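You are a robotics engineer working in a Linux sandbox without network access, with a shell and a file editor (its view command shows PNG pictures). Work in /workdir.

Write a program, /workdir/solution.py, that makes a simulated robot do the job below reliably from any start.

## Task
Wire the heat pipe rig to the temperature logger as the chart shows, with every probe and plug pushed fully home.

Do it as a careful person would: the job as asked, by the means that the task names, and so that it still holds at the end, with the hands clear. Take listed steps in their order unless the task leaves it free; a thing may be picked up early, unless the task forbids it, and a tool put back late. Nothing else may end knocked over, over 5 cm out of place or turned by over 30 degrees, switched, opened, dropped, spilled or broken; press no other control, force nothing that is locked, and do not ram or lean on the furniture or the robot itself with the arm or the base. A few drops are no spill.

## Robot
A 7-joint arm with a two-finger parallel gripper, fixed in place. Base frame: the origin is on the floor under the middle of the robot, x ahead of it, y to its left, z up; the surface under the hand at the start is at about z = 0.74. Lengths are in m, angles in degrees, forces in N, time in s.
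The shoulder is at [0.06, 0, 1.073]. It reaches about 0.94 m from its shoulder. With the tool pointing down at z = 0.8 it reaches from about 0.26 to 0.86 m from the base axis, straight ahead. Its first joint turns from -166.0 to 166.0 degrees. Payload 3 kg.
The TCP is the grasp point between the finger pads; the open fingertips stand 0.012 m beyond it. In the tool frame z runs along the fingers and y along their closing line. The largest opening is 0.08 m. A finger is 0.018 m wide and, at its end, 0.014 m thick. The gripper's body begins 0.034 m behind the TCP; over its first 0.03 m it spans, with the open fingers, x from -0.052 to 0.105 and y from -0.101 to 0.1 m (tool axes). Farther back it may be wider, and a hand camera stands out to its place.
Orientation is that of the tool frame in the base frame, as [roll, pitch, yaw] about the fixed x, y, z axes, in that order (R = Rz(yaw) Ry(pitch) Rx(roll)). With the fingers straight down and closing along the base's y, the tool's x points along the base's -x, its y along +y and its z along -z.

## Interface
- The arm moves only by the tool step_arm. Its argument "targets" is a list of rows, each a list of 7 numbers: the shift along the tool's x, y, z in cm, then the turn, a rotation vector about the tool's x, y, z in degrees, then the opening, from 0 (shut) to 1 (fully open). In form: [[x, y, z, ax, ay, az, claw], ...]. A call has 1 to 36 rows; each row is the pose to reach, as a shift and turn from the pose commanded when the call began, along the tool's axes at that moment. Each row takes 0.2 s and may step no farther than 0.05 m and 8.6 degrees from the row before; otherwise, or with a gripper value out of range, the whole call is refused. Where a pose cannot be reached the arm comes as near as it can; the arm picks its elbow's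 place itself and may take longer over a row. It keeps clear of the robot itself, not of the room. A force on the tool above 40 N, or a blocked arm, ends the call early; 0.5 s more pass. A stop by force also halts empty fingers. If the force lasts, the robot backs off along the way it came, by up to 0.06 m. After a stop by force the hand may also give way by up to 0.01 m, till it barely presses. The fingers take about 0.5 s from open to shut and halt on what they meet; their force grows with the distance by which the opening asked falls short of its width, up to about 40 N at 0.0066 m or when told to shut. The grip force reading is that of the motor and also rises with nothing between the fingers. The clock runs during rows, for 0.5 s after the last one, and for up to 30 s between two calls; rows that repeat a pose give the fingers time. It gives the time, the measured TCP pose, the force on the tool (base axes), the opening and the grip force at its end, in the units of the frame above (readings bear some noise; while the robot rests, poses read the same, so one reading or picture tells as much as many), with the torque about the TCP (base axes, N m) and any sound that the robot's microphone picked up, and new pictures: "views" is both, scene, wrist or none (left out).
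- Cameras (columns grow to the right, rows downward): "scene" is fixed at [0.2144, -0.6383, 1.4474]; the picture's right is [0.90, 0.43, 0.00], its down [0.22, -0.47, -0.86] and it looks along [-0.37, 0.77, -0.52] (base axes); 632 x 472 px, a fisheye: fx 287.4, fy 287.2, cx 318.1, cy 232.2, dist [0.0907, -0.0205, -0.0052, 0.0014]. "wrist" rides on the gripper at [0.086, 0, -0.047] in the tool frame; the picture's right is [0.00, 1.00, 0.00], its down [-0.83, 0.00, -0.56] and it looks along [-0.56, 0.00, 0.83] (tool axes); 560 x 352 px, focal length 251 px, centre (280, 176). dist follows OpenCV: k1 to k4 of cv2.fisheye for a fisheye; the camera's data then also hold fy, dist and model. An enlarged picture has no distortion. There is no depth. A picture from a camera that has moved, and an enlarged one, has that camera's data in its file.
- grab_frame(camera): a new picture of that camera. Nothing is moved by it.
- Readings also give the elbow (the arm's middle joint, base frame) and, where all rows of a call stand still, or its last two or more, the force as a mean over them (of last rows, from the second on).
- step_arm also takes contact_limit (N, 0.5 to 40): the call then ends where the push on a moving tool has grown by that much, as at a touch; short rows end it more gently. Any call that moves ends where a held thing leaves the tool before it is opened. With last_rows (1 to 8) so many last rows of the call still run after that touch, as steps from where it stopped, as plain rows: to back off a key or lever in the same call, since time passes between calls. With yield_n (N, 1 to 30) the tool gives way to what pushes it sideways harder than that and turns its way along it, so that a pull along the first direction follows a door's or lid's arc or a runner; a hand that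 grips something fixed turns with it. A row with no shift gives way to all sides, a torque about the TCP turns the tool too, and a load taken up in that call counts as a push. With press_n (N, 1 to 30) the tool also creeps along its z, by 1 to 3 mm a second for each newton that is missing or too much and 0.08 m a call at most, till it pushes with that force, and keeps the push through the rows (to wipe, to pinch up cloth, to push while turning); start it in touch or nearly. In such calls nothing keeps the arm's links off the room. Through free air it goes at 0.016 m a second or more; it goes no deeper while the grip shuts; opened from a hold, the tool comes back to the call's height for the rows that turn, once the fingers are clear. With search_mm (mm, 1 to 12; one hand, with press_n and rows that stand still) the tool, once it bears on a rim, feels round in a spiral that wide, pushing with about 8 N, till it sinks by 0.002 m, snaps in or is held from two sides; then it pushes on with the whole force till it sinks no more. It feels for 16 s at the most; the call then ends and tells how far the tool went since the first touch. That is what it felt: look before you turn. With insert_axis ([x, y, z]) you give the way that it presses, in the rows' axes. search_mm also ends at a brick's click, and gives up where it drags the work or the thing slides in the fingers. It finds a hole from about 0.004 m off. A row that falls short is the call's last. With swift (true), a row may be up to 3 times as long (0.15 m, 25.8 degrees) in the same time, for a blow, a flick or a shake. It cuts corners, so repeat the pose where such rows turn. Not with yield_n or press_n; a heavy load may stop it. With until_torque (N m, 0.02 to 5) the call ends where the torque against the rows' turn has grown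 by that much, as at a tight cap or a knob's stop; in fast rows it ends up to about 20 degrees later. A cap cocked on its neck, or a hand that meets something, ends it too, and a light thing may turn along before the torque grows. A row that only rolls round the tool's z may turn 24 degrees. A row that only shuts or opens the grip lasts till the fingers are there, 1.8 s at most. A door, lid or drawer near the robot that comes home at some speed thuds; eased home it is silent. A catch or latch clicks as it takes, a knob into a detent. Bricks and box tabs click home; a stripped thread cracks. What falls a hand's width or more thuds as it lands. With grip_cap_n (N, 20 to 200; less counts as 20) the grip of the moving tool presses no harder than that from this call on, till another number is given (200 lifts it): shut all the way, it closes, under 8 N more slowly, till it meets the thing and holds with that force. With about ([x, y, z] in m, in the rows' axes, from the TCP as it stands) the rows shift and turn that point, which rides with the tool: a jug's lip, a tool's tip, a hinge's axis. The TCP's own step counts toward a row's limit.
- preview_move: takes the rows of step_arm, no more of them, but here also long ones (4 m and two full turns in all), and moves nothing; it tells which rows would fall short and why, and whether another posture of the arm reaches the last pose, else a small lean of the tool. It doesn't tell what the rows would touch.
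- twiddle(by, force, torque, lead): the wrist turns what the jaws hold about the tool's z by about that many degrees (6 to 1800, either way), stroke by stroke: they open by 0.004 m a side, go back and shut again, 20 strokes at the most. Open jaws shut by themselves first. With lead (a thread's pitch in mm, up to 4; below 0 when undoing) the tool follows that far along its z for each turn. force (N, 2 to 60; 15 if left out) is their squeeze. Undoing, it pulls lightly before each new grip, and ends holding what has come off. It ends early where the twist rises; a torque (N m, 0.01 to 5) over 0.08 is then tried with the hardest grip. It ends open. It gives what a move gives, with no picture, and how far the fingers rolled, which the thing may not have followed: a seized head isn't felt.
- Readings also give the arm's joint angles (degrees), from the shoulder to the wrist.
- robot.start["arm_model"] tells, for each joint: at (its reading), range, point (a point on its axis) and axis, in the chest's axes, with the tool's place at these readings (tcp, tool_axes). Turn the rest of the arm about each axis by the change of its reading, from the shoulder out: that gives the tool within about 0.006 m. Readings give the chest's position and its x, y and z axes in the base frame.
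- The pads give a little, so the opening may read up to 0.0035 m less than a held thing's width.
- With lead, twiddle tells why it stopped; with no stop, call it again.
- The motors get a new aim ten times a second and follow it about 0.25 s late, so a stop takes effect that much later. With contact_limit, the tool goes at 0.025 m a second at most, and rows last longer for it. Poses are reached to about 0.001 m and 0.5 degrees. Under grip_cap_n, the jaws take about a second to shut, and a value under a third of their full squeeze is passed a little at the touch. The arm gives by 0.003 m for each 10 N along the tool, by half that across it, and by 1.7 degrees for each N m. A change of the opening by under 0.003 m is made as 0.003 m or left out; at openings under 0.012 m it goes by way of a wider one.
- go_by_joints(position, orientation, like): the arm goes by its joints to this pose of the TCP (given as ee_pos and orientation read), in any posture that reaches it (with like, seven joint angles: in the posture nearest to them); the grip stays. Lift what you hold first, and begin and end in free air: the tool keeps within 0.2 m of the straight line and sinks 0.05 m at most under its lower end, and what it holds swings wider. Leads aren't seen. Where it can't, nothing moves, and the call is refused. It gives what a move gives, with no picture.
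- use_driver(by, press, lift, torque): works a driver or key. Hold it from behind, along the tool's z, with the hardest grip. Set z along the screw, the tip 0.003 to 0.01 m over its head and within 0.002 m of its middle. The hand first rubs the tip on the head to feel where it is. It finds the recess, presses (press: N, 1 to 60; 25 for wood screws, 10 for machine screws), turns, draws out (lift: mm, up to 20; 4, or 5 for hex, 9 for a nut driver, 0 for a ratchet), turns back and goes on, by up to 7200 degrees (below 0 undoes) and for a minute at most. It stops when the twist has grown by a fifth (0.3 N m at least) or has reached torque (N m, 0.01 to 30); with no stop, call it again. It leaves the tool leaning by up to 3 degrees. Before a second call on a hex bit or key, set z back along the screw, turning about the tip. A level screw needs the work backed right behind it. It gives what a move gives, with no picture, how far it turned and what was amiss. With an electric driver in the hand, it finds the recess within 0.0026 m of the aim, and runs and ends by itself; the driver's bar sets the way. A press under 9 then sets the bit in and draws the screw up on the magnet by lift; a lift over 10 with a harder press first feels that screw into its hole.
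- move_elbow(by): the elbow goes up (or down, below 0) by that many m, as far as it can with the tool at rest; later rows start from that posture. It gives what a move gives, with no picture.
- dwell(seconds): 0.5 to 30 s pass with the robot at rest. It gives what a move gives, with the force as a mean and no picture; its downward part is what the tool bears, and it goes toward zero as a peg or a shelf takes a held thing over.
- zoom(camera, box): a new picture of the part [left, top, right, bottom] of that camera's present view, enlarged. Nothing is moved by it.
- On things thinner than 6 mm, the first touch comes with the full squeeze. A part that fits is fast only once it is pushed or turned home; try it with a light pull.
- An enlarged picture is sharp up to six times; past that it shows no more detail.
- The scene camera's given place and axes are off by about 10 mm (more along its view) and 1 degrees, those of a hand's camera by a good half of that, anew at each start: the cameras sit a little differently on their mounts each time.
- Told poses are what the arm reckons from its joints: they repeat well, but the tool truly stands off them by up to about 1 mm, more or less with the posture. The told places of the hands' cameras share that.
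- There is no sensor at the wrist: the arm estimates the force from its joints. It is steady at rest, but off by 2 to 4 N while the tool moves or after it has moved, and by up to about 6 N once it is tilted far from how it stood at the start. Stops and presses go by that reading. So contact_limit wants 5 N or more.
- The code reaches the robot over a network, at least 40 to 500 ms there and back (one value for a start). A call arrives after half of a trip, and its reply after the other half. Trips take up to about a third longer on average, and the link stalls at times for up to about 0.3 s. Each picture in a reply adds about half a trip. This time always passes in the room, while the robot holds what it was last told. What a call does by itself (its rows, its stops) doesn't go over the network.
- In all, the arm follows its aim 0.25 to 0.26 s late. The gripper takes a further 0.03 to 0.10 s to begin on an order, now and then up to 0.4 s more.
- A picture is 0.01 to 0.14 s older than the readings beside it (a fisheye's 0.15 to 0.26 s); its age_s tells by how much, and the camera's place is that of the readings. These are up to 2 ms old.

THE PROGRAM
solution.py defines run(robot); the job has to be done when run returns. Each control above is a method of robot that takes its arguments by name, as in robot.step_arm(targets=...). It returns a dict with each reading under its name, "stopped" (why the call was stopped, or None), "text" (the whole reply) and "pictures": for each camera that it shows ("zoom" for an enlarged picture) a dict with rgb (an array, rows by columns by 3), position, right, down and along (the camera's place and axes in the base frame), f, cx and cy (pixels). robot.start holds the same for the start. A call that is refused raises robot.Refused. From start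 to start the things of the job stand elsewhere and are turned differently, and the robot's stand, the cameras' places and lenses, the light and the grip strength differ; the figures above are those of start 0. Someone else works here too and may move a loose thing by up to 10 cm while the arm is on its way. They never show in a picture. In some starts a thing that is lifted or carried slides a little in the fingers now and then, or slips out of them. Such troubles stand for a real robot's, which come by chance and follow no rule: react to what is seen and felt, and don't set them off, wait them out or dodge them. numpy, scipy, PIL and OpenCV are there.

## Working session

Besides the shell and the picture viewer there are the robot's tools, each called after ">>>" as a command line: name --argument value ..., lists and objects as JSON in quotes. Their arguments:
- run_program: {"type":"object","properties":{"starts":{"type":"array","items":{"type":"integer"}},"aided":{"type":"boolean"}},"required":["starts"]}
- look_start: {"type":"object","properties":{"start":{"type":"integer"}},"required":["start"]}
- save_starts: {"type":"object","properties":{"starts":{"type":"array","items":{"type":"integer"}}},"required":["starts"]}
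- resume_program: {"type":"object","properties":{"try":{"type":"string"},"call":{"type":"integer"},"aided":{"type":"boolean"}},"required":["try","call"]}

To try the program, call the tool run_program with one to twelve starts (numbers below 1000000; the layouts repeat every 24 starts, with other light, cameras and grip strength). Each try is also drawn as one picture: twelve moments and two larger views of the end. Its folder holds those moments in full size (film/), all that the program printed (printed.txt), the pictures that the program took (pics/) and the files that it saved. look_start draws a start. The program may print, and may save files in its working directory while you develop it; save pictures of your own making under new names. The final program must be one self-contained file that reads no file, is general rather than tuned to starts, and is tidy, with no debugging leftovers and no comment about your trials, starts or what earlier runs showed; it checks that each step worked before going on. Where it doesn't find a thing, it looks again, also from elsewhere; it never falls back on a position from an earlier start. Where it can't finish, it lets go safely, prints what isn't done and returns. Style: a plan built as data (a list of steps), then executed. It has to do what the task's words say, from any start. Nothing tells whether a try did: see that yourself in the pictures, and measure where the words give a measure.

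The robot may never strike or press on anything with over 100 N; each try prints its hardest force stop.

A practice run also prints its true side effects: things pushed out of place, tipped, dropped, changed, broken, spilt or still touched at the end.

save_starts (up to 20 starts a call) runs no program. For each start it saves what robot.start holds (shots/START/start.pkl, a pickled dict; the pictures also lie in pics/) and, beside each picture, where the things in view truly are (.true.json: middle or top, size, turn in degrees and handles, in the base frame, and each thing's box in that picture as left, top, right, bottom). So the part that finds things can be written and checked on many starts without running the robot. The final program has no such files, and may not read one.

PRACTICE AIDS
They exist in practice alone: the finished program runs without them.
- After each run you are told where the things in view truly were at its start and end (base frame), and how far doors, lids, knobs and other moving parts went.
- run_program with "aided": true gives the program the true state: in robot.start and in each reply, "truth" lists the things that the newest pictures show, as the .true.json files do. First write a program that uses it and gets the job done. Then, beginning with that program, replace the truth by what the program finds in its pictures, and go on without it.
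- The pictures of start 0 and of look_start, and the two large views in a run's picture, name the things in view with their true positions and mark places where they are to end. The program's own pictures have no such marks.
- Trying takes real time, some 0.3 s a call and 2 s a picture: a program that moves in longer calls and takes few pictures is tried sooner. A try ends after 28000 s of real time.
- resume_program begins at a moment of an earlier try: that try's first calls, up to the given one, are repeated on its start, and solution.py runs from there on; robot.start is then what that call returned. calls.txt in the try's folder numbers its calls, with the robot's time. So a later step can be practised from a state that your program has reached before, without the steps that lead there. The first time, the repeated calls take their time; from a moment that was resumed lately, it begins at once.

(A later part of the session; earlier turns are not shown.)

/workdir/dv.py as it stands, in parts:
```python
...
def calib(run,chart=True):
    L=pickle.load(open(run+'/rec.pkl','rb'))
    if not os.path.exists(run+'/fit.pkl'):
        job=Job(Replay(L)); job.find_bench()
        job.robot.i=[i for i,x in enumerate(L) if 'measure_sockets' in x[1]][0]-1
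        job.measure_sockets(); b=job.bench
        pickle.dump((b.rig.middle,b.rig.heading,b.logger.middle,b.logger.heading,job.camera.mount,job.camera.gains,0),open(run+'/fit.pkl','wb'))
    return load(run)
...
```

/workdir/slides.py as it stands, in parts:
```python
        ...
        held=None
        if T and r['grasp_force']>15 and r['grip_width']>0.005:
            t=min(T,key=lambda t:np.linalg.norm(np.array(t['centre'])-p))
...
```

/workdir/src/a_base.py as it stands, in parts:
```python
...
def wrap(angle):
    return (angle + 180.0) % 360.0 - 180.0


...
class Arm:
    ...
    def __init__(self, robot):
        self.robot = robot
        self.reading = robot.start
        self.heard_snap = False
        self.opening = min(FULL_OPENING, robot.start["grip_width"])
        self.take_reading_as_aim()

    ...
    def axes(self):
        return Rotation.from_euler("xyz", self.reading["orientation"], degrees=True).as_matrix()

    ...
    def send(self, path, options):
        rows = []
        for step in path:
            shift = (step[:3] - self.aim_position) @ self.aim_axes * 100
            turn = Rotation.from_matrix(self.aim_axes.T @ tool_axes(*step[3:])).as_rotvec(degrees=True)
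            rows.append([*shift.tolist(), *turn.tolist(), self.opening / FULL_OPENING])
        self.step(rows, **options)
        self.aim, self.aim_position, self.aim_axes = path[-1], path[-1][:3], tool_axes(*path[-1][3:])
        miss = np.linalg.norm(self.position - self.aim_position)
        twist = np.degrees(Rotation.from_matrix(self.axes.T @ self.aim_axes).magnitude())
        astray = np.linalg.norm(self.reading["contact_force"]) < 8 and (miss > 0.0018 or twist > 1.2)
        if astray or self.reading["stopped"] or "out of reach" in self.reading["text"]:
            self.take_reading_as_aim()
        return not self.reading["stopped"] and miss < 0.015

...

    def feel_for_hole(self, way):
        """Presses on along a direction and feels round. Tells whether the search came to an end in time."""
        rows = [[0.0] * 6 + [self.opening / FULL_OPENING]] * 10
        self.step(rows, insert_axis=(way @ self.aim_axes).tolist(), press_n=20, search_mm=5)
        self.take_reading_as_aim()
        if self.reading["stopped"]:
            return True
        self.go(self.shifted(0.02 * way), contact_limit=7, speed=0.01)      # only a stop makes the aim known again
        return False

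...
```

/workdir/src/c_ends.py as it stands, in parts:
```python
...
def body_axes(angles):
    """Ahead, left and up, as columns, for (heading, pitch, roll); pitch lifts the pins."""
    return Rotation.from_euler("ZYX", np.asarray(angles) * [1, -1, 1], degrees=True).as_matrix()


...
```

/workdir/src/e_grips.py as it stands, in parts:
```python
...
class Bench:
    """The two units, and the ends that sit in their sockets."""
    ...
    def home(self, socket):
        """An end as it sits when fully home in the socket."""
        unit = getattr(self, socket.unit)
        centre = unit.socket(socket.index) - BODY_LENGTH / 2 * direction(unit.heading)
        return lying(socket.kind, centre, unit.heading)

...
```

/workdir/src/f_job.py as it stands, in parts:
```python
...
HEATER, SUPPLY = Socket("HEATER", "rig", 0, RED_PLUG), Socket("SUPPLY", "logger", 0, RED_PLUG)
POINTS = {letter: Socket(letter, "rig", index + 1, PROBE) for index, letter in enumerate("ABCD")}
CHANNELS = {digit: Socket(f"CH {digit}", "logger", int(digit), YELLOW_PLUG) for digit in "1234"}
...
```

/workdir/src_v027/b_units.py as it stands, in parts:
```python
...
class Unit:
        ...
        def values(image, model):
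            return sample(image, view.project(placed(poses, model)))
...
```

View /workdir/v/a.png

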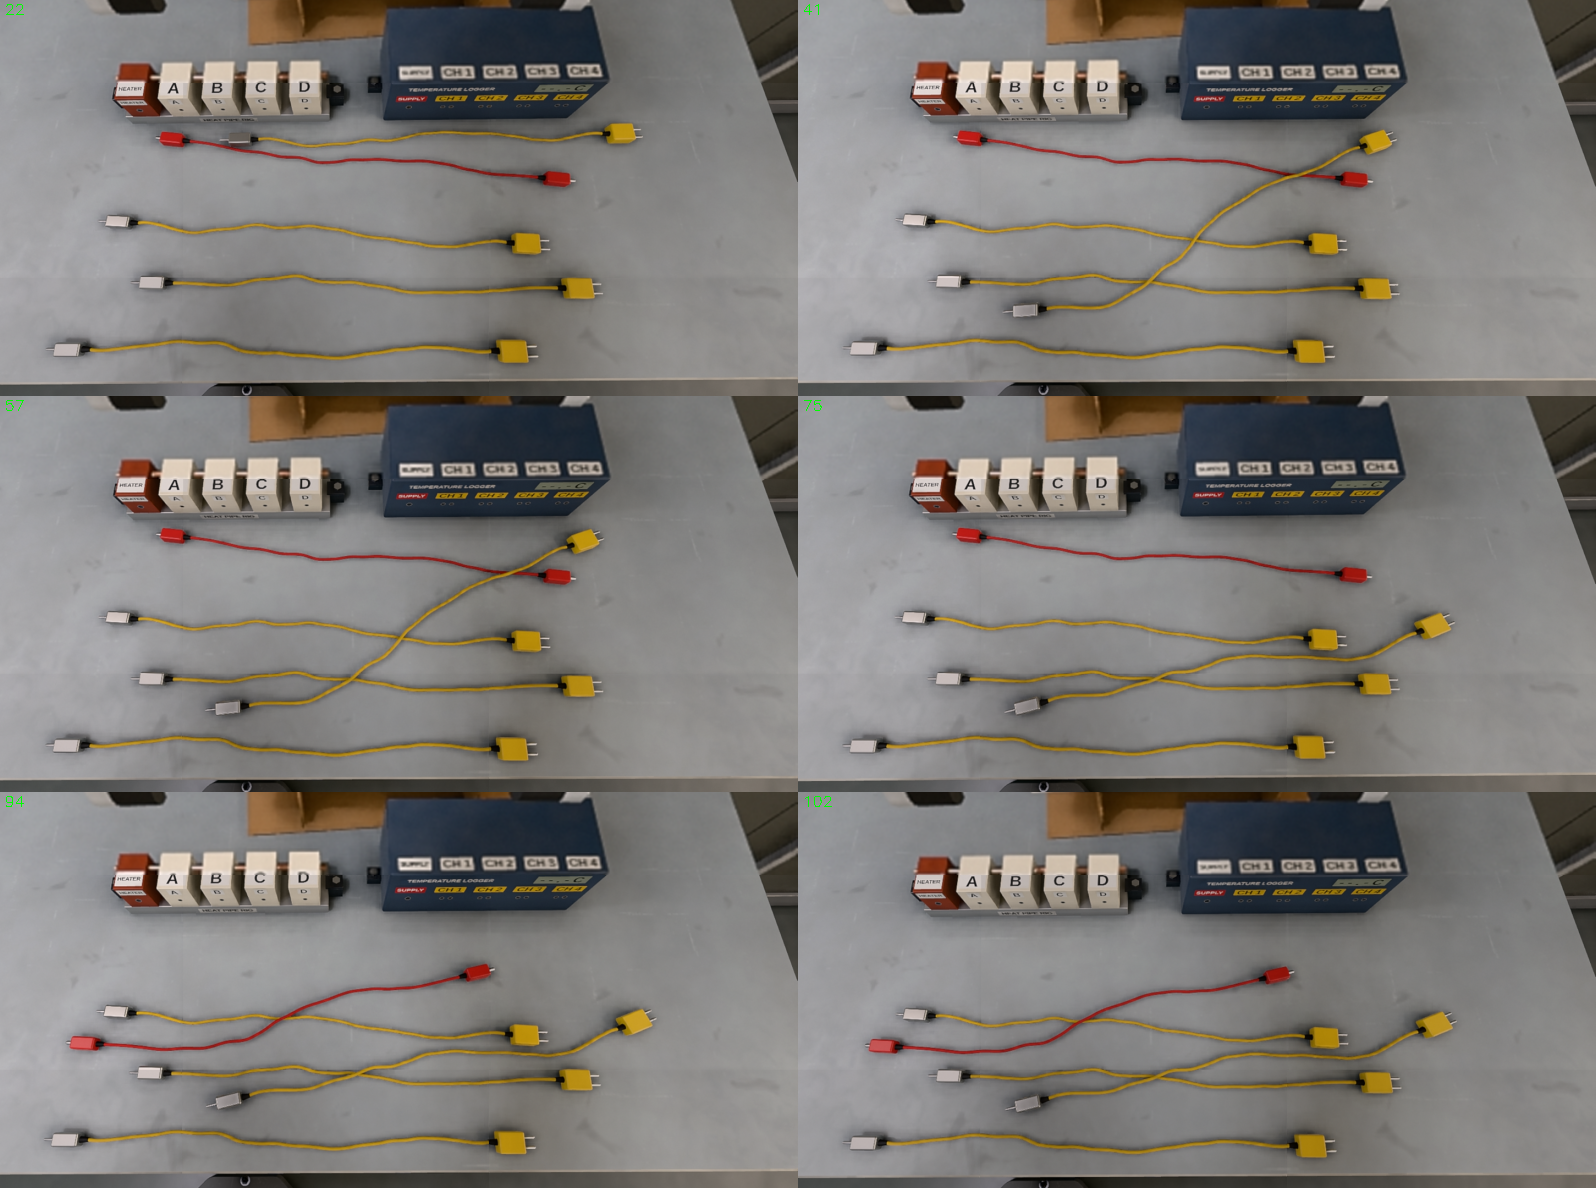

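>>> run_program --starts '[38,40,41,49,53,54]'

```text
start 38: the program ran to its end; ended at 464 s after 303 calls; force stops 0; side effects: none; picture: runs/031_start38/film.png
truly, at the start (base frame, m): heater lead middle [0.575, 0.299, 0.743]; red plug middle [0.373, 0.458, 0.748], turned 52.0 degrees; red plug middle [0.777, 0.139, 0.748], turned -130.0 degrees; thermocouple lead middle [0.578, 0.319, 0.744]; steel probe middle [0.398, 0.504, 0.748], turned 55.0 degrees; yellow plug middle [0.734, 0.112, 0.75], turned -138.0 degrees; thermocouple lead middle [0.653, 0.164, 0.743]; steel probe middle [0.443, 0.321, 0.748], turned 53.0 degrees; yellow plug middle [0.864, 0.008, 0.748], turned -127.0 degrees; thermocouple lead middle [0.53, 0.152, 0.743]; steel probe middle [0.339, 0.331, 0.748], turned 47.0 degrees; yellow plug middle [0.721, -0.027, 0.748], turned -133.0 degrees; thermocouple lead middle [0.502, 0.123, 0.743]; steel probe middle [0.313, 0.304, 0.748], turned 46.0 degrees; yellow plug middle [0.691, -0.059, 0.748], turned -134.0 degrees
truly, at the end (base frame, m): heater lead middle [0.564, 0.298, 0.758]; red plug middle [0.491, 0.498, 0.782], turned -45.0 degrees; red plug middle [0.742, 0.247, 0.782], turned -45.0 degrees; thermocouple lead middle [0.613, 0.267, 0.757]; steel probe middle [0.532, 0.461, 0.782], turned -45.0 degrees; yellow plug middle [0.814, 0.178, 0.782], turned -45.0 degrees; thermocouple lead middle [0.596, 0.234, 0.756]; steel probe middle [0.571, 0.422, 0.782], turned -45.0 degrees; yellow plug middle [0.779, 0.213, 0.782], turned -44.0 degrees; thermocouple lead middle [0.684, 0.181, 0.765]; steel probe middle [0.61, 0.383, 0.782], turned -45.0 degrees; yellow plug middle [0.885, 0.107, 0.782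], turned -45.0 degrees; thermocouple lead middle [0.664, 0.157, 0.759]; steel probe middle [0.648, 0.344, 0.782], turned -45.0 degrees; yellow plug middle [0.85, 0.143, 0.782], turned -45.0 degrees
The chart reads: HEATER to SUPPLY, A to CH 2, B to CH 1, C to CH 4, D to CH 3
moved s ; moved r ; A; CH 2; B; CH 1; HEATER; SUPPLY; C; CH 4; D; CH 3; 
All five leads are wired, with every end home.

start 40: the program ran to its end; ended at 644 s after 362 calls; force stops 0; side effects: none; picture: runs/031_start40/film.png
truly, at the start (base frame, m): heater lead middle [0.685, 0.341, 0.743]; red plug middle [0.5, 0.524, 0.748], turned 45.0 degrees; red plug middle [0.87, 0.159, 0.748], turned -135.0 degrees; thermocouple lead middle [0.555, 0.371, 0.743]; steel probe middle [0.375, 0.561, 0.748], turned 43.0 degrees; yellow plug middle [0.735, 0.181, 0.748], turned -137.0 degrees; thermocouple lead middle [0.648, 0.221, 0.743]; steel probe middle [0.443, 0.384, 0.748], turned 52.0 degrees; yellow plug middle [0.854, 0.059, 0.748], turned -128.0 degrees; thermocouple lead middle [0.443, 0.257, 0.743]; steel probe middle [0.257, 0.422, 0.748], turned 26.0 degrees; yellow plug middle [0.664, 0.128, 0.748], turned -138.0 degrees; thermocouple lead middle [0.492, 0.239, 0.744]; steel probe middle [0.341, 0.451, 0.748], turned 37.0 degrees; yellow plug middle [0.655, 0.037, 0.748], turned -139.0 degrees
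truly, at the end (base frame, m): heater lead middle [0.547, 0.374, 0.757]; red plug middle [0.491, 0.569, 0.782], turned -45.0 degrees; red plug middle [0.742, 0.318, 0.782], turned -45.0 degrees; thermocouple lead middle [0.616, 0.336, 0.757]; steel probe middle [0.532, 0.532, 0.782], turned -45.0 degrees; yellow plug middle [0.815, 0.249, 0.782], turned -45.0 degrees; thermocouple lead middle [0.594, 0.306, 0.756]; steel probe middle [0.571, 0.493, 0.782], turned -45.0 degrees; yellow plug middle [0.779, 0.284, 0.782], turned -45.0 degrees; thermocouple lead middle [0.684, 0.252, 0.764]; steel probe middle [0.61, 0.454, 0.782], turned -45.0 degrees; yellow plug middle [0.885, 0.178, 0.782], turned -45.0 degrees; thermocouple lead middle [0.659, 0.238, 0.757]; steel probe middle [0.648, 0.415, 0.782], turned -45.0 degrees; yellow plug middle [0.85, 0.213, 0.782], turned -44.0 degrees
The chart reads: HEATER to SUPPLY, A to CH 2, B to CH 1, C to CH 4, D to CH 3
moved r ; moved r ; moved s ; A; CH 2; B; CH 1; HEATER; moved r ; SUPPLY; C; CH 4; D; moved y ; CH 3; D:-1.0/0.44 
All five leads are wired, with every end home.

start 41: the program ran to its end; ended at 507 s after 302 calls; force stops 0; side effects: none; picture: runs/031_start41/film.png
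truly, at the start (base frame, m): heater lead middle [0.483, 0.316, 0.744]; red plug middle [0.309, 0.509, 0.748], turned 39.0 degrees; red plug middle [0.671, 0.137, 0.748], turned -130.0 degrees; thermocouple lead middle [0.546, 0.351, 0.743]; steel probe middle [0.381, 0.555, 0.748], turned 39.0 degrees; yellow plug middle [0.71, 0.148, 0.748], turned -141.0 degrees; thermocouple lead middle [0.559, 0.242, 0.743]; steel probe middle [0.384, 0.436, 0.748], turned 42.0 degrees; yellow plug middle [0.736, 0.048, 0.748], turned -138.0 degrees; thermocouple lead middle [0.419, 0.261, 0.744]; steel probe middle [0.214, 0.424, 0.748], turned 47.0 degrees; yellow plug middle [0.62, 0.093, 0.748], turned -137.0 degrees; thermocouple lead middle [0.425, 0.256, 0.743]; steel probe middle [0.269, 0.464, 0.748], turned 37.0 degrees; yellow plug middle [0.585, 0.051, 0.748], turned -139.0 degrees
truly, at the end (base frame, m): heater lead middle [0.51, 0.34, 0.757]; red plug middle [0.456, 0.534, 0.782], turned -45.0 degrees; red plug middle [0.707, 0.283, 0.782], turned -45.0 degrees; thermocouple lead middle [0.581, 0.3, 0.757]; steel probe middle [0.496, 0.496, 0.782], turned -45.0 degrees; yellow plug middle [0.779, 0.213, 0.782], turned -45.0 degrees; thermocouple lead middle [0.561, 0.269, 0.756]; steel probe middle [0.535, 0.457, 0.782], turned -45.0 degrees; yellow plug middle [0.744, 0.249, 0.782], turned -45.0 degrees; thermocouple lead middle [0.649, 0.221, 0.765]; steel probe middle [0.574, 0.418, 0.782], turned -45.0 degrees; yellow plug middle [0.85, 0.143, 0.782], turned -45.0 degrees; thermocouple lead middle [0.629, 0.192, 0.758]; steel probe middle [0.613, 0.38, 0.782], turned -45.0 degrees; yellow plug middle [0.815, 0.178, 0.782], turned -45.0 degrees
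The chart reads: HEATER to SUPPLY, A to CH 2, B to CH 1, C to CH 4, D to CH 3
moved s ; margins [107. 107.   5.   5.]; A; margins [ 50.   8.   8. 131.]; CH 2; margins [195.   5.   5.]; HEATER; margins [195.   5.   5.]; SUPPLY; margins [194.   6.   6.]; moved s ; margins [154.   6.   6.]; B; margins [140.   6.   6.]; CH 1; margins [6. 6.]; C; CH 4; D; CH 3; 
All five leads are wired, with every end home.

start 49: the program ran to its end; ended at 1358 s after 793 calls; force stops 4, the hardest at 42 N; side effects: none; picture: runs/031_start49/film.png
truly, at the start (base frame, m): heater lead middle [0.569, 0.28, 0.743]; red plug middle [0.395, 0.473, 0.748], turned 42.0 degrees; red plug middle [0.743, 0.087, 0.748], turned -138.0 degrees; thermocouple lead middle [0.661, 0.108, 0.743]; steel probe middle [0.467, 0.284, 0.748], turned 48.0 degrees; yellow plug middle [0.854, -0.069, 0.748], turned -132.0 degrees; thermocouple lead middle [0.57, 0.149, 0.743]; steel probe middle [0.402, 0.349, 0.748], turned 40.0 degrees; yellow plug middle [0.739, -0.052, 0.748], turned -140.0 degrees; thermocouple lead middle [0.564, 0.076, 0.743]; steel probe middle [0.397, 0.278, 0.748], turned 40.0 degrees; yellow plug middle [0.739, -0.118, 0.748], turned -137.0 degrees; thermocouple lead middle [0.474, 0.136, 0.743]; steel probe middle [0.311, 0.341, 0.748], turned 39.0 degrees; yellow plug middle [0.637, -0.069, 0.748], turned -141.0 degrees
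truly, at the end (base frame, m): heater lead middle [0.546, 0.234, 0.756]; red plug middle [0.491, 0.428, 0.782], turned -45.0 degrees; red plug middle [0.742, 0.177, 0.782], turned -45.0 degrees; thermocouple lead middle [0.617, 0.192, 0.756]; steel probe middle [0.531, 0.39, 0.782], turned -45.0 degrees; yellow plug middle [0.814, 0.108, 0.782], turned -45.0 degrees; thermocouple lead middle [0.629, 0.209, 0.761]; steel probe middle [0.57, 0.352, 0.782], turned -45.0 degrees; yellow plug middle [0.779, 0.143, 0.782], turned 135.0 degrees; thermocouple lead middle [0.683, 0.113, 0.76]; steel probe middle [0.609, 0.312, 0.782], turned -44.0 degrees; yellow plug middle [0.885, 0.037, 0.782], turned -45.0 degrees; thermocouple lead middle [0.664, 0.086, 0.758]; steel probe middle [0.648, 0.274, 0.782], turned -45.0 degrees; yellow plug middle [0.85, 0.072, 0.782], turned -45.0 degrees
The chart reads: HEATER to SUPPLY, A to CH 2, B to CH 1, C to CH 4, D to CH 3
moved r ; moved r ; A; CH 2; -> 6.1 -> 5.6 -> 6.5 Trying again: the yellow plug did not go home in CH 2.
neighbour moved y 0.04; margins [  5. 145.   5. 183.]; moved y 0.07; CH 2; B; -> 0.9 -> 1.4 -> 1.4 Trying again: the steel probe did not go home in B.
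HEATER; SUPPLY; B; -> 0.7 -> 1.4 -> 1.4 Trying again: the steel probe did not go home in B.
singles 0 [('y', 0.54)]; Trying again: the fingers hold 15 mm instead of 30 mm.
B; -> -0.2 -> -8.2 -> -12.6 Trying again: the steel probe did not go home in B.
Trying again: the steel probe lies out of the hand's reach.
Trying again: the fingers hold 0 mm instead of 30 mm.
moved s ; Trying again: the steel probe is not where it was seen.
Trying again: the steel probe is not where it was seen.
Trying again: the steel probe is not where it was seen.
drag steel probe [-0.161  0.029] [-0.195  0.071] [-0.237  0.225] 40 0.0032
singles 0 [('s', 0.57)]; Trying again: the fingers hold 15 mm instead of 30 mm.
moved s ; singles 0 [('s', 0.58)]; B; -> 1.3 -> -2.5 -> -5.2 Trying again: the steel probe did not go home in B.
Trying again: the fingers hold 15 mm instead of 30 mm.
B; -> 1.0 -> -1.7 -> -6.4 Trying again: the steel probe did not go home in B.
drag steel probe [-0.169  0.035] [-0.2    0.085] [-0.2    0.245] 0 0.0026
moved s ; B; Could not wire the third lead: none of the loose leads could be wired.
Trying again: the arm was held up (stopped in row 5: the held thing left the tool; the commanded pose is now the measured one).
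CH 1; C; CH 4; 
D; Trying again: the arm was held up (stopped in row 5: the held thing left the tool; the commanded pose is now the measured one).
CH 3; 
All five leads are wired, with every end home.

start 53: the program ran to its end; ended at 469 s after 300 calls; force stops 1, the hardest at 40 N; side effects: none; picture: runs/031_start53/film.png
truly, at the start (base frame, m): heater lead middle [0.671, 0.339, 0.743]; red plug middle [0.491, 0.526, 0.748], turned 44.0 degrees; red plug middle [0.851, 0.152, 0.748], turned -136.0 degrees; thermocouple lead middle [0.571, 0.342, 0.743]; yellow plug middle [0.752, 0.152, 0.748], turned -136.0 degrees; thermocouple lead middle [0.51, 0.302, 0.744]; yellow plug middle [0.639, 0.081, 0.748], turned -156.0 degrees; thermocouple lead middle [0.557, 0.245, 0.743]; steel probe middle [0.348, 0.403, 0.748], turned 51.0 degrees; yellow plug middle [0.756, 0.075, 0.748], turned -130.0 degrees; thermocouple lead middle [0.492, 0.207, 0.743]; yellow plug middle [0.678, 0.023, 0.748], turned -130.0 degrees
truly, at the end (base frame, m): heater lead middle [0.546, 0.377, 0.756]; red plug middle [0.491, 0.569, 0.782], turned -45.0 degrees; red plug middle [0.742, 0.318, 0.782], turned -46.0 degrees; thermocouple lead middle [0.617, 0.335, 0.757]; steel probe middle [0.532, 0.532, 0.782], turned -45.0 degrees; yellow plug middle [0.815, 0.249, 0.782], turned -45.0 degrees; thermocouple lead middle [0.68, 0.262, 0.764]; steel probe middle [0.61, 0.454, 0.782], turned -45.0 degrees; yellow plug middle [0.885, 0.178, 0.782], turned -45.0 degrees; thermocouple lead middle [0.618, 0.295, 0.759]; steel probe middle [0.571, 0.493, 0.782], turned -45.0 degrees; yellow plug middle [0.779, 0.284, 0.782], turned -45.0 degrees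; thermocouple lead middle [0.664, 0.228, 0.759]; steel probe middle [0.648, 0.415, 0.782], turned -45.0 degrees; yellow plug middle [0.85, 0.213, 0.782], turned -45.0 degrees
The chart reads: HEATER to SUPPLY, A to CH 2, B to CH 1, C to CH 4, D to CH 3
moved r ; moved r ; A; CH 2; HEATER; SUPPLY; B; CH 1; C; CH 4; D; CH 3; 
All five leads are wired, with every end home.

start 54: the program ran to its end; ended at 620 s after 371 calls; force stops 1, the hardest at 47 N; side effects: none; picture: runs/031_start54/film.png
truly, at the start (base frame, m): heater lead middle [0.716, -0.228, 0.743]; red plug middle [0.691, 0.03, 0.748], turned 5.0 degrees; red plug middle [0.74, -0.487, 0.748], turned -175.0 degrees; thermocouple lead middle [0.644, -0.136, 0.743]; steel probe middle [0.643, 0.126, 0.748], turned 0.0 degrees; yellow plug middle [0.645, -0.398, 0.748], turned -180.0 degrees; thermocouple lead middle [0.583, -0.181, 0.743]; steel probe middle [0.58, 0.081, 0.748], turned 1.0 degrees; yellow plug middle [0.586, -0.443, 0.748], turned -179.0 degrees; thermocouple lead middle [0.544, -0.255, 0.743]; steel probe middle [0.532, 0.006, 0.748], turned 3.0 degrees; yellow plug middle [0.556, -0.517, 0.748], turned -177.0 degrees; thermocouple lead middle [0.496, -0.114, 0.743]; steel probe middle [0.494, 0.148, 0.748], turned 0.0 degrees; yellow plug middle [0.499, -0.376, 0.748], turned -179.0 degrees
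truly, at the end (base frame, m): heater lead middle [0.651, -0.071, 0.755]; red plug middle [0.749, 0.105, 0.781], turned -89.0 degrees; red plug middle [0.749, -0.25, 0.781], turned -90.0 degrees; thermocouple lead middle [0.669, -0.15, 0.762]; steel probe middle [0.752, 0.05, 0.782], turned -90.0 degrees; yellow plug middle [0.752, -0.35, 0.782], turned -90.0 degrees; thermocouple lead middle [0.636, -0.154, 0.756]; steel probe middle [0.752, -0.005, 0.782], turned -90.0 degrees; yellow plug middle [0.752, -0.3, 0.782], turned -90.0 degrees; thermocouple lead middle [0.662, -0.256, 0.764]; steel probe middle [0.752, -0.06, 0.782], turned -89.0 degrees; yellow plug middle [0.752, -0.45, 0.782], turned -90.0 degrees; thermocouple lead middle [0.631, -0.26, 0.758]; steel probe middle [0.752, -0.115, 0.782], turned -90.0 degrees; yellow plug middle [0.752, -0.4, 0.782], turned -90.0 degrees
The chart reads: HEATER to SUPPLY, A to CH 2, B to CH 1, C to CH 4, D to CH 3
moved r ; moved r ; HEATER; SUPPLY; moved s ; A; CH 2; B; CH 1; C; CH 4; D; -> 0.3 -> 3.7 -> 4.2 Trying again: the steel probe did not go home in D.
D; CH 3; 
All five leads are wired, with every end home.
```

```bash
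cd /workdir && cat > il.py <<'E'
"""il.py RUN [labels]: insertions in socket coordinates"""
from dv import *
run='runs/'+sys.argv[1]
L,rig,logger,cam,P=calib(run); b=Bench(rig,logger)
socks=[HEATER,SUPPLY,*POINTS.values(),*CHANNELS.values()]
groups=[];cur=None
for i,(n,st,kw,r) in enumerate(L):
    if 'insert' in st:
        if cur is None: cur=[]; groups.append(cur)
        cur.append(i)
    else: cur=None
for g in groups:
    f=[i for i in g if 'feel_for_hole' in L[i][1]]
    if not f: continue
    p=np.array(L[f[0]][3]['ee_pos']); s=min(socks,key=lambda s:np.linalg.norm(b.home(s).centre-p)); h=b.home(s)
    if len(sys.argv)>2 and s.label.replace(' ','') not in sys.argv[2:]: continue
    print('==',s.label,'grip',L[f[0]][3]['grasp_force'])
    for i in g[g.index(f[0])-1:]:
        n,st,kw,r=L[i]; A=body_axes(h.state[3:])
        if 'let_go' in st: continue
        o=r['orientation']
        print(i,'>'.join(x for x in st[st.index('insert')+1:] if x not in('go','send','step','move','call'))[-22:],'t',r['t'],np.round((np.array(r['ee_pos'])-h.centre)@A*1000,1),'rpy',round(wrap(o[0]-180),1),o[1],round(wrap(o[2]-180-h.heading),1),'F',np.round(np.array(r['contact_force'])@A),'w',r['grip_width'],r.get('heard') or '',(r['stopped'] or '')[15:60])
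E
python3 il.py 031_start49 A CH2 B | cut -c1-170 | head -100
```

```text
== A grip 33.7
82  t 127.1 [-20.4   0.7  10.4] rpy -0.1 5.2 0.1 F [ 1. -0. -0.] w 0.0152  
83 feel_for_hole t 132.4 [-5.8  0.5 11.6] rpy 0.0 3.3 -0.1 F [-0. -1.  0.] w 0.0151  10: it sank and bears again, or is held from 
84 push t 134.8 [-1.5  0.8 10.5] rpy -0.1 3.8 -0.2 F [-27.  -0.   7.] w 0.0151 snap 
85 push t 136.0 [-1.5  0.8 10.2] rpy 0.1 4.4 -0.2 F [-2. -3.  1.] w 0.0151  
== CH 2 grip 34.0
105  t 169.5 [-25.1   0.9   7.7] rpy 0.1 22.9 -0.2 F [-0. -1. -1.] w 0.0233  
106 feel_for_hole t 174.2 [-11.4   1.4   6.9] rpy 0.0 21.2 -0.3 F [-2. -2. -1.] w 0.0233  10: it sank and bears again, or is held from 
107 push t 176.8 [-11.1   1.2   6.5] rpy -0.1 21.9 -0.1 F [-3.  1.  2.] w 0.0233  10: the force on the tool passed its limit at
108 push t 177.9 [-11.2   0.9   6.1] rpy 0.0 22.5 -0.1 F [-3.  1.  0.] w 0.0233  
109 push_from_behind>grip t 179.2 [-11.4   0.9   5.9] rpy -0.1 23.2 -0.1 F [-0. -1. -0.] w 0.0322  
110 push_from_behind t 181.1 [-38.2  -0.4   4.2] rpy -0.1 23.3 -0.1 F [-0. -1. -1.] w 0.0322  
111 push_from_behind>grip t 182.6 [-38.2  -0.3   4.1] rpy -0.1 23.3 -0.1 F [-0. -1. -1.] w 0.0086  
112 push_from_behind>push t 185.9 [-33.5  -1.3   1.8] rpy -0.6 22.2 0.0 F [-36.   8.   4.] w 0.0099  
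113 push_from_behind>push t 187.1 [-34.4  -1.7   1.3] rpy -0.8 22.0 0.2 F [-6.  3.  2.] w 0.0091  3: the force on the tool passed its limit at 
114 push_from_behind>push t 188.2 [-34.5  -1.4   1.2] rpy -0.1 22.7 -0.1 F [-4.  1.  0.] w 0.0088  
115 push_from_behind t 189.3 [-36.7   0.2   4.1] rpy 0.0 22.8 -0.2 F [-0. -0. -1.] w 0.0086  
116 grip t 190.8 [-36.8   0.2   4.2] rpy 0.4 23.2 0.0 F [-0. -0. -1.] w 0.0316  
117  t 192.7 [-7.7  0.1  7.2] rpy 0.3 23.2 0.0 F [-1. -1. -1.] w 0.0316  
118 grip t 194.3 [-7.9  0.6  7.3] rpy 0.3 23.2 0.0 F [-2.  0. -1.] w 0.0234  
119  t 197.4 [-73.8   0.3  42.6] rpy 0.1 22.9 -0.3 F [ 1. -2. -2.] w 0.0234  
== CH 2 grip 33.9
180  t 301.6 [-25.    0.9   7.4] rpy -0.2 23.0 -0.2 F [ 1. -1. -0.] w 0.0233  
181 feel_for_hole t 308.0 [-8.8  1.   7.6] rpy 0.1 22.7 0.3 F [-1. -1. -0.] w 0.0233  10: it sank and bears again, or is held from 
182 push t 310.5 [-4.6  0.8  7.1] rpy -0.1 22.4 0.2 F [-22.   7.   3.] w 0.0233 snap 
183 push t 311.5 [-4.6  0.8  7. ] rpy 0.1 22.6 0.3 F [-0. -1. -1.] w 0.0233  
== B grip 34.0
202  t 343.6 [-26.    0.2   5.6] rpy 0.1 4.9 -0.2 F [ 1. -1.  0.] w 0.0153  
203 feel_for_hole t 347.3 [-13.6   0.6   5.1] rpy 0.1 3.8 0.4 F [-0. -0. -0.] w 0.0153  10: it sank and bears again, or is held from 
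204 push t 350.2 [-7.   0.9  3.8] rpy -0.2 4.2 -0.2 F [-28.   1.   7.] w 0.0153  
205 push t 351.3 [-7.1  1.   3.8] rpy -0.1 4.8 -0.2 F [ 1. -1.  0.] w 0.0153  
206 push_from_behind>grip t 352.8 [-7.1  1.   3.8] rpy -0.1 4.8 -0.2 F [ 0. -1.  0.] w 0.0243  
207 push_from_behind t 354.7 [-35.8   0.2   8.3] rpy -0.1 4.8 -0.2 F [ 2. -2.  1.] w 0.0243  
208 push_from_behind>grip t 356.0 [-35.8   0.2   8.2] rpy -0.1 4.8 -0.2 F [ 2. -2.  1.] w 0.0086  
209 push_from_behind>push t 359.5 [-26.4   0.1   7.5] rpy -0.2 4.0 0.0 F [-30.   2.  11.] w 0.0087  
210 push_from_behind>push t 360.9 [-26.4  -0.2   6.7] rpy -0.2 3.4 0.1 F [-5. -0.  4.] w 0.0088  4: the force on the tool passed its limit at 
211 push_from_behind>push t 362.0 [-26.6  -0.1   6.4] rpy 0.0 5.1 0.0 F [-5. -1.  3.] w 0.0087  
212 push_from_behind t 363.4 [-35.5   0.2   8.9] rpy 0.1 5.3 0.0 F [ 1. -1.  0.] w 0.0086  
213 grip t 364.9 [-35.6   0.4   8.3] rpy 0.1 5.2 0.0 F [ 1. -1.  0.] w 0.0237  
214  t 366.8 [-9.3  0.5  6.6] rpy 0.1 5.2 0.0 F [-1. -1. -0.] w 0.0237  
215 grip t 368.3 [-9.4  0.6  6.6] rpy 0.1 5.2 0.0 F [-1.  0. -0.] w 0.0153  
216  t 371.4 [-75.1  -0.1  43.3] rpy 0.1 5.3 0.0 F [-0. -1. -0.] w 0.0153  
== B grip 33.6
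287  t 507.1 [-20.4   0.1   9.6] rpy 0.0 5.2 0.1 F [-0. -1. -1.] w 0.0152  
288 feel_for_hole t 517.3 [-1.7  0.5  8.4] rpy -0.3 2.0 0.4 F [-1.  0. -1.] w 0.0151  10: it sank and bears again, or is held from 
289 push t 519.4 [-1.8  0.8  7.7] rpy -0.2 3.8 0.0 F [-29.   2.   7.] w 0.0151  
290 push t 520.7 [-2.   0.8  7.8] rpy 0.1 5.0 0.0 F [-0.  0. -0.] w 0.0152  
291 push_from_behind>grip t 522.0 [-2.   0.8  7.8] rpy 0.1 5.0 0.0 F [ 0. -1. -1.] w 0.0241  
292 push_from_behind t 523.9 [-29.3  -0.3   7.7] rpy 0.1 5.0 0.1 F [ 1. -1.  0.] w 0.0241  
293 push_from_behind>grip t 525.4 [-29.3  -0.2   7.7] rpy 0.1 5.0 0.1 F [ 1. -1.  1.] w 0.0083  
294 push_from_behind>push t 527.9 [-26.4   0.2   7.3] rpy 0.0 4.0 0.1 F [-26.   1.   7.] w 0.0085  
295 push_from_behind>push t 529.3 [-26.4   0.    6.7] rpy -0.1 3.4 0.1 F [-5. -0.  4.] w 0.0085  4: the force on the tool passed its limit at 
296 push_from_behind>push t 530.6 [-26.6   0.2   6.4] rpy 0.1 4.9 0.1 F [-5. -1.  3.] w 0.0085  
297 push_from_behind t 531.6 [-28.7   0.2   8. ] rpy 0.1 5.1 0.1 F [ 0. -2.  1.] w 0.0083  
298 grip t 533.1 [-28.8   0.2   8. ] rpy 0.1 5.1 0.1 F [ 0. -2.  1.] w 0.0243  
299  t 535.0 [-4.5 -0.3  9.7] rpy 0.1 5.1 0.1 F [-1. -2.  0.] w 0.0243  
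300 grip t 536.5 [-4.2  0.5  9.8] rpy 0.1 5.0 0.1 F [-3. -1.  1.] w 0.0152  
301  t 539.6 [-69.9   0.7  43.2] rpy 0.1 5.1 0.1 F [ 1. -1. -1.] w 0.0151  
== B grip 33.8
336  t 594.4 [-21.1   0.4   5. ] rpy -0.1 4.8 0.2 F [ 0. -0.  1.] w 0.0161  
337 feel_for_hole t 609.2 [ 1.5  1.1 10.6] rpy 0.2 3.5 -0.6 F [-0. -1. -1.] w 0.016  10: it sank and bears again, or is held from 
338 push t 611.3 [ 1.7  0.9 10.4] rpy 0.0 4.2 -0.1 F [-26.   1.   8.] w 0.016  
339 push t 612.4 [ 1.6  0.9 10.3] rpy -0.1 5.0 -0.1 F [-0. -0. -0.] w 0.016  
340 push_from_behind>grip t 613.7 [ 1.6  0.9 10.3] rpy -0.1 5.0 -0.1 F [-0. -1. -0.] w 0.0241  
341 push_from_behind t 615.8 [-28.7  -0.1   8.3] rpy -0.1 5.0 -0.1 F [ 1. -1.  1.] w 0.0241  
342 push_from_behind>grip t 617.7 [-28.6  -0.    8.3] rpy -0.1 5.0 -0.1 F [ 1. -1.  1.] w 0.01  
343 push_from_behind>push t 620.2 [-16.8   0.3   7.6] rpy -0.1 5.0 -0.1 F [ 0. -0. -0.] w 0.01  
344 push_from_behind>push t 621.6 [-12.4   0.1   7.9] rpy -0.1 5.0 -0.1 F [ 0. -0. -0.] w 0.01  
345 push_from_behind>push t 622.8 [-12.5   0.2   8. ] rpy -0.1 5.0 -0.1 F [ 0. -1. -0.] w 0.01  
346 push_from_behind t 624.3 [-28.8  -0.1   8.1] rpy -0.1 5.1 -0.1 F [ 2. -1. -1.] w 0.01  
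347 grip t 626.0 [-28.8  -0.    8. ] rpy -0.1 5.0 -0.1 F [ 2. -1. -1.] w 0.0241  
348  t 627.9 [-4.5 -0.2  6.1] rpy -0.1 5.0 -0.1 F [-0. -1.  1.] w 0.0241  
349 grip t 629.4 [-4.5 -0.2  6. ] rpy -0.1 5.0 -0.1 F [-0. -1.  0.] w 0.0  
350  t 632.5 [-70.8  -0.5  43. ] rpy -0.1 5.1 -0.1 F [-0. -1. -0.] w 0.0  
== B grip 34.2
504  t 861.6 [-26.9   0.1  10. ] rpy 0.1 5.0 -0.4 F [-0. -3. -0.] w 0.0153  
505 feel_for_hole t 874.9 [-10.    1.1  13.8] rpy 0.2 4.0 -0.2 F [-2. -0.  0.] w 0.0153  10: it sank and bears again, or is held from 
506 push t 877.5 [-7.4  0.8 12.6] rpy -0.2 3.8 -0.4 F [-31.   2.   7.] w 0.0153  
507 push t 878.5 [-7.6  0.8 12.2] rpy -0.1 4.7 -0.2 F [-5.  2.  1.] w 0.0153  
508 push_from_behind>grip t 880.0 [-7.   0.5 12.5] rpy -0.1 4.8 -0.2 F [-1. -1.  0.] w 0.0243  
509 push_from_behind t 881.9 [-32.4  -0.8   8.2] rpy -0.1 4.8 -0.2 F [ 0. -1.  0.] w 0.0243  
510 push_from_behind>grip t 883.4 [-32.3  -1.    8.3] rpy -0.1 4.7 -0.3 F [ 1. -2.  0.] w 0.0153  
511 push_from_behind>push t 886.3 [-22.5   0.7   7. ] rpy -0.3 4.0 -0.3 F [-20.   2.   4.] w 0.0153  
512 push_from_behind>push t 887.8 [-19.9   0.5   6.5] rpy -0.3 4.0 -0.2 F [-22.   1.   4.] w 0.0153  
513 push_from_behind>push t 889.0 [-19.8   0.6   6.4] rpy -0.1 4.4 -0.2 F [-3. -1.  1.] w 0.0153  
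514 push_from_behind t 890.5 [-31.9  -1.    8.6] rpy -0.1 4.7 -0.2 F [ 2. -1. -0.] w 0.0153  
515 grip t 892.0 [-32.4  -0.5   8.1] rpy -0.1 4.7 -0.2 F [ 2. -1. -0.] w 0.0243  
516  t 893.7 [-9.  -0.1 10.1] rpy -0.1 4.7 -0.2 F [ 1. -1. -0.] w 0.0243  
517 grip t 895.2 [-9. -0. 10.] rpy -0.1 4.7 -0.2 F [ 1. -1. -0.] w 0.0  
518  t 898.3 [-75.8   0.2  43.1] rpy -0.1 4.7 -0.2 F [ 1. -0. -1.] w 0.0  
== B grip 34.2
553  t 950.9 [-29.2   0.4  11.6] rpy 0.0 23.1 0.1 F [ 0. -1.  0.] w 0.0153  
554 feel_for_hole t 955.0 [-11.2   0.5  13.2] rpy -0.7 22.8 0.0 F [-2. -1. -0.] w 0.0153  10: it sank and bears again, or is held from 
555 push t 957.1 [-11.    0.5  13.2] rpy -0.2 22.1 0.1 F [-27.   1.   6.] w 0.0153  
556 push t 958.2 [-11.    0.7  12.9] rpy 0.1 22.7 0.2 F [-2. -2. -1.] w 0.0153  
557 push_from_behind>grip t 959.9 [-11.    0.5  12.9] rpy 0.1 22.8 0.2 F [ 1. -0. -0.] w 0.0243  
558 push_from_behind t 961.6 [-29.7  -0.2   8.3] rpy 0.1 4.7 0.0 F [ 2. -2. -0.] w 0.0243  
559 push_from_behind>grip t 963.1 [-29.8  -0.5   8.1] rpy 0.1 4.7 -0.1 F [ 2. -2. -0.] w 0.0153  
560 push_from_behind>push t 965.8 [-23.3   0.2   6.4] rpy 0.0 3.9 0.0 F [-18.  -2.   3.] w 0.0153  
561 push_from_behind>push t 967.3 [-18.7   0.6   7. ] rpy 0.0 4.0 0.1 F [-19.  -1.   3.] w 0.0153  
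```

```bash
cd /workdir && python3 il.py 031_start49 B CH1 C CH4 D CH3 HEATER SUPPLY | awk '/^==/{n++} {print}' | grep -v push_from_behind | cut -c1-150 | awk '$1=="==" || $1>562 || ($1>235 && $1<280)' | head -50; python3 il.py 031_start54 D | cut -c1-150;  python3 il.py 030_start32 CH4 | cut -c1-150
```

```text
== B grip 34.0
== HEATER grip 34.2
237  t 407.9 [-15.2   0.3   6.1] rpy 0.1 5.1 0.1 F [-0. -1.  0.] w 0.0153  
238 feel_for_hole t 412.6 [0.1 1.  5.8] rpy 0.1 4.2 -0.6 F [-0. -2. -1.] w 0.0153 snap 10: it sank and bears again, or is held from 
239 push t 414.4 [0.2 1.  5.6] rpy 0.1 4.4 -0.2 F [-26.  -3.   7.] w 0.0153  
240 push t 415.6 [0.2 1.  5.5] rpy 0.1 4.8 0.0 F [-0. -2. -1.] w 0.0153  
== SUPPLY grip 33.9
266  t 465.6 [-20.7  -0.2  11.4] rpy 0.2 23.0 -0.1 F [ 0. -1. -1.] w 0.0151  
267 feel_for_hole t 475.8 [-1.5  1.1 13.6] rpy -1.0 19.3 -1.0 F [-1. -1. -1.] w 0.0151 snap 10: it sank and bears again, or is held from 
268 push t 477.9 [-1.4  1.2 12.3] rpy -0.2 22.5 -0.4 F [-21.   3.   2.] w 0.0151  
269 push t 479.2 [-1.5  1.4 12. ] rpy 0.2 23.0 -0.3 F [-1. -2. -1.] w 0.0151  
== B grip 33.6
== B grip 33.8
== B grip 34.2
== B grip 34.2
564 grip t 971.2 [-29.9   0.7   8. ] rpy 0.1 4.7 0.0 F [ 2. -2. -1.] w 0.0243  
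565  t 972.8 [-13.3   0.3  11.5] rpy 0.0 23.1 0.1 F [ 0. -2. -1.] w 0.0243  
566 grip t 974.3 [-13.4   0.1  11.4] rpy 0.0 23.1 0.1 F [ 0. -2. -1.] w 0.0  
567  t 977.2 [-79.5   0.1  43.3] rpy 0.0 23.1 0.1 F [ 0. -2. -1.] w 0.0  
== B grip 33.6
621  t 1067.8 [-21.3  -0.3   9.4] rpy -0.1 5.1 -0.4 F [-1. -1.  0.] w 0.0153  
622 feel_for_hole t 1071.6 [-6.8  1.  11.2] rpy -0.4 4.3 -0.1 F [-1. -1.  0.] w 0.0153  10: it sank and bears again, or is held from 
623 push t 1074.3 [0.6 0.8 9.5] rpy -0.1 4.1 -0.2 F [-20.  -0.   4.] w 0.0153 snap 
624 push t 1075.4 [0.4 0.8 9.3] rpy -0.1 4.6 0.0 F [ 0. -1. -0.] w 0.0153  
== CH 1 grip 34.2
661  t 1137.6 [-25.7  -0.1  11.9] rpy 0.1 23.0 0.2 F [-0. -0. -2.] w 0.0231  
662 feel_for_hole t 1143.3 [-8.   1.3 12.8] rpy -0.4 20.6 0.2 F [ 0. -1. -1.] w 0.0231  10: it sank and bears again, or is held from 
663 push t 1145.6 [-3.8  1.1 11.7] rpy -0.5 22.2 0.0 F [-19.   4.   3.] w 0.0231 snap 
664 push t 1146.7 [-3.9  1.2 11.6] rpy -0.3 22.6 0.0 F [-2.  0. -0.] w 0.0231  
== C grip 34.3
682  t 1175.5 [-21.2   0.7   6. ] rpy 0.1 5.2 0.2 F [ 1. -2. -0.] w 0.0153  
683 feel_for_hole t 1185.8 [-1.4  1.1  7.5] rpy -0.4 2.3 -0.9 F [-1. -2. -0.] w 0.0153 snap 10: it sank and bears again, or is held from 
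684 push t 1187.9 [-1.5  0.9  7. ] rpy -0.4 4.0 -0.4 F [-27.   1.   7.] w 0.0153  
685 push t 1189.0 [-1.7  0.8  6.6] rpy 0.0 4.7 -0.2 F [ 0. -2. -1.] w 0.0153  
== CH 4 grip 34.1
705  t 1220.7 [-25.4   0.6   7.2] rpy 0.1 22.9 0.0 F [-1. -0. -1.] w 0.0233  
706 feel_for_hole t 1228.8 [-7.4  2.   6.9] rpy -0.1 22.5 -1.2 F [-1.  0. -1.] w 0.0233  10: it sank and bears again, or is held from 
707 push t 1231.2 [-3.5  1.1  6.8] rpy 0.1 22.7 0.0 F [-19.   5.   3.] w 0.0233 snap 
708 push t 1232.3 [-3.6  1.2  6.7] rpy 0.3 22.9 0.0 F [-0. -2. -1.] w 0.0233  
== D grip 33.9
737  t 1270.3 [-20.5  -0.4   5.9] rpy 0.1 5.1 0.0 F [ 1. -0. -0.] w 0.0153  
738 feel_for_hole t 1278.7 [-4.5  0.9  6.2] rpy -0.8 4.1 -0.3 F [ 0. -0. -0.] w 0.0153 snap 10: it sank and bears again, or is held from 
739 push t 1281.2 [-2.4  0.8  5.3] rpy -0.2 4.1 -0.2 F [-28.   5.   8.] w 0.0153  
740 push t 1282.3 [-2.6  0.9  5. ] rpy 0.0 4.8 -0.1 F [-3.  2.  1.] w 0.0153  
== CH 3 grip 33.9
775  t 1335.5 [-24.6   0.5  11.8] rpy 0.1 23.2 -0.1 F [-0. -1. -1.] w 0.0231  
776 feel_for_hole t 1340.0 [-3.   1.5 12.2] rpy 0.3 21.4 -0.2 F [-1. -1. -1.] w 0.0231 snap 10: it sank and bears again, or is held from 
777 push t 1342.1 [-3.1  1.1 11.7] rpy -0.4 22.5 -0.3 F [-24.   8.   2.] w 0.0231  
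778 push t 1343.2 [-3.1  1.1 11.5] rpy -0.1 22.8 -0.1 F [-1. -0. -3.] w 0.0231  
== D grip 29.2
297  t 500.1 [-21.3  -0.    6.3] rpy -0.2 5.1 0.1 F [-0.  2. -0.] w 0.0154  
298 feel_for_hole t 509.6 [-7.9 -0.4  5.2] rpy -0.4 3.5 0.7 F [-1.  1. -0.] w 0.0154  10: it sank and bears again, or is held from 
299 push t 512.4 [-1.4 -0.1  3.7] rpy -0.2 4.4 0.2 F [-25.   3.   5.] w 0.0154  
300 push t 513.4 [-1.5 -0.1  3.5] rpy -0.1 4.9 0.2 F [-0. -0. -0.] w 0.0154  
301 push_from_behind>grip t 514.8 [-1.5 -0.1  3.6] rpy -0.1 4.9 0.2 F [-1.  0. -0.] w 0.0244  
302 push_from_behind t 516.9 [-35.8  -0.5   7.6] rpy -0.1 4.9 0.2 F [-0.  1. -0.] w 0.0244  
303 push_from_behind>grip t 518.3 [-35.8  -0.4   7.5] rpy -0.1 4.9 0.2 F [-0.  1. -0.] w 0.0088  
304 push_from_behind>push t 521.5 [-28.7  -0.5   6.9] rpy -0.3 3.7 0.2 F [-38.   3.   9.] w 0.0088  
305 push_from_behind>push t 522.5 [-29.2  -0.3   4.4] rpy -0.3 3.4 0.2 F [-4.  1. -1.] w 0.0088  2: the force on the tool passed its limit at 
306 push_from_behind>push t 523.5 [-29.2  -0.9   4.7] rpy -0.1 4.7 0.2 F [-4.  1. -2.] w 0.0088  
307 push_from_behind t 524.7 [-34.6  -0.4   9.9] rpy -0.1 5.0 0.2 F [ 0.  0. -1.] w 0.0088  
308 grip t 526.0 [-34.7  -0.4   9.9] rpy -0.1 5.0 0.2 F [ 0.  0. -1.] w 0.0238  
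309  t 527.8 [-5.   0.   5.2] rpy 0.2 5.0 -0.2 F [-1.  1.  1.] w 0.0238  
310 grip t 529.2 [-5.   0.   5.3] rpy 0.2 5.0 -0.2 F [-1.  1.  1.] w 0.0154  
311  t 532.2 [-71.2   0.6  42.4] rpy 0.2 5.0 -0.2 F [ 1.  1. -3.] w 0.0154  
== D grip 28.8
331  t 562.3 [-21.   -0.5   9.3] rpy 0.1 5.0 0.1 F [-0.  2. -1.] w 0.0154  
332 feel_for_hole t 570.0 [-2.4  0.1  5.1] rpy 0.5 4.0 0.2 F [-1.  0. -2.] w 0.0154  10: it sank and bears again, or is held from 
333 push t 572.0 [ 1.6 -0.1  4.9] rpy -0.1 4.3 0.1 F [-20.   2.   3.] w 0.0154 snap 
334 push t 573.0 [1.5 0.  4.8] rpy -0.1 4.7 -0.1 F [-1.  1. -2.] w 0.0154  
== CH 4 grip 31.1
313  t 573.3 [-25.2  -0.2   7. ] rpy 0.0 23.1 0.1 F [-0.  1. -1.] w 0.0233  
314 feel_for_hole t 578.3 [-6.4 -0.9  7.3] rpy 0.0 20.2 0.0 F [-2.  0. -1.] w 0.0233  10: it sank and bears again, or is held from 
315 push t 580.5 [-5.2 -1.5  6.8] rpy -0.4 22.6 -0.1 F [-25.   8.   4.] w 0.0233  
316 push t 581.7 [-5.2 -1.4  6.7] rpy -0.3 23.0 -0.1 F [-0. -0. -2.] w 0.0233  
317 push_from_behind>grip t 583.3 [-5.3 -1.4  6.8] rpy -0.3 23.0 -0.1 F [-2.  1. -0.] w 0.0324  
318 push_from_behind t 585.4 [-33.2  -0.3   4.2] rpy -0.3 23.0 -0.1 F [-1.  2.  0.] w 0.0324  
319 push_from_behind>grip t 587.0 [-33.2  -0.2   4.2] rpy -0.3 23.0 -0.1 F [-1.  2.  0.] w 0.0086  
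320 push_from_behind>push t 589.8 [-28.8  -1.4   3.2] rpy -0.4 22.6 -0.3 F [-24.   7.   3.] w 0.0079  
321 push_from_behind>push t 591.4 [-28.5  -1.7   3. ] rpy -0.6 22.3 -0.2 F [-37.  11.   6.] w 0.0082  
322 push_from_behind>push t 592.6 [-29.2  -1.8   2.5] rpy -0.2 23.2 -0.2 F [-5.  2. -0.] w 0.0086  
323 push_from_behind t 593.8 [-33.   -0.2   4.2] rpy -0.2 23.3 -0.2 F [-2.  1. -0.] w 0.0086  
324 grip t 595.4 [-32.9  -0.1   4.2] rpy -0.2 23.3 -0.2 F [-2.  1. -1.] w 0.0317  
325  t 597.4 [-9.1  0.5  7.3] rpy -0.2 23.3 -0.2 F [-2.  0. -1.] w 0.0317  
326 grip t 599.0 [-9.8 -0.3  7.4] rpy -0.1 23.2 -0.3 F [-3. -2. -1.] w 0.0235  
327  t 602.2 [-74.7  -0.1  42.3] rpy -0.2 23.3 -0.2 F [-0.  1. -2.] w 0.0235  
== CH 4 grip 30.8
348  t 638.1 [-25.    0.4  11. ] rpy -0.1 23.2 -0.2 F [-1.  2. -2.] w 0.0233  
349 feel_for_hole t 644.0 [-8.5 -1.1 11.8] rpy -0.4 22.2 0.1 F [-3.  3. -1.] w 0.0233  10: it sank and bears again, or is held from 
350 push t 646.7 [-4.3 -1.4 10.8] rpy -0.3 22.0 0.2 F [-26.   8.   4.] w 0.0233 snap 
351 push t 647.9 [-4.4 -1.2 10.6] rpy -0.2 22.5 -0.1 F [-7.  3. -1.] w 0.0233  
```

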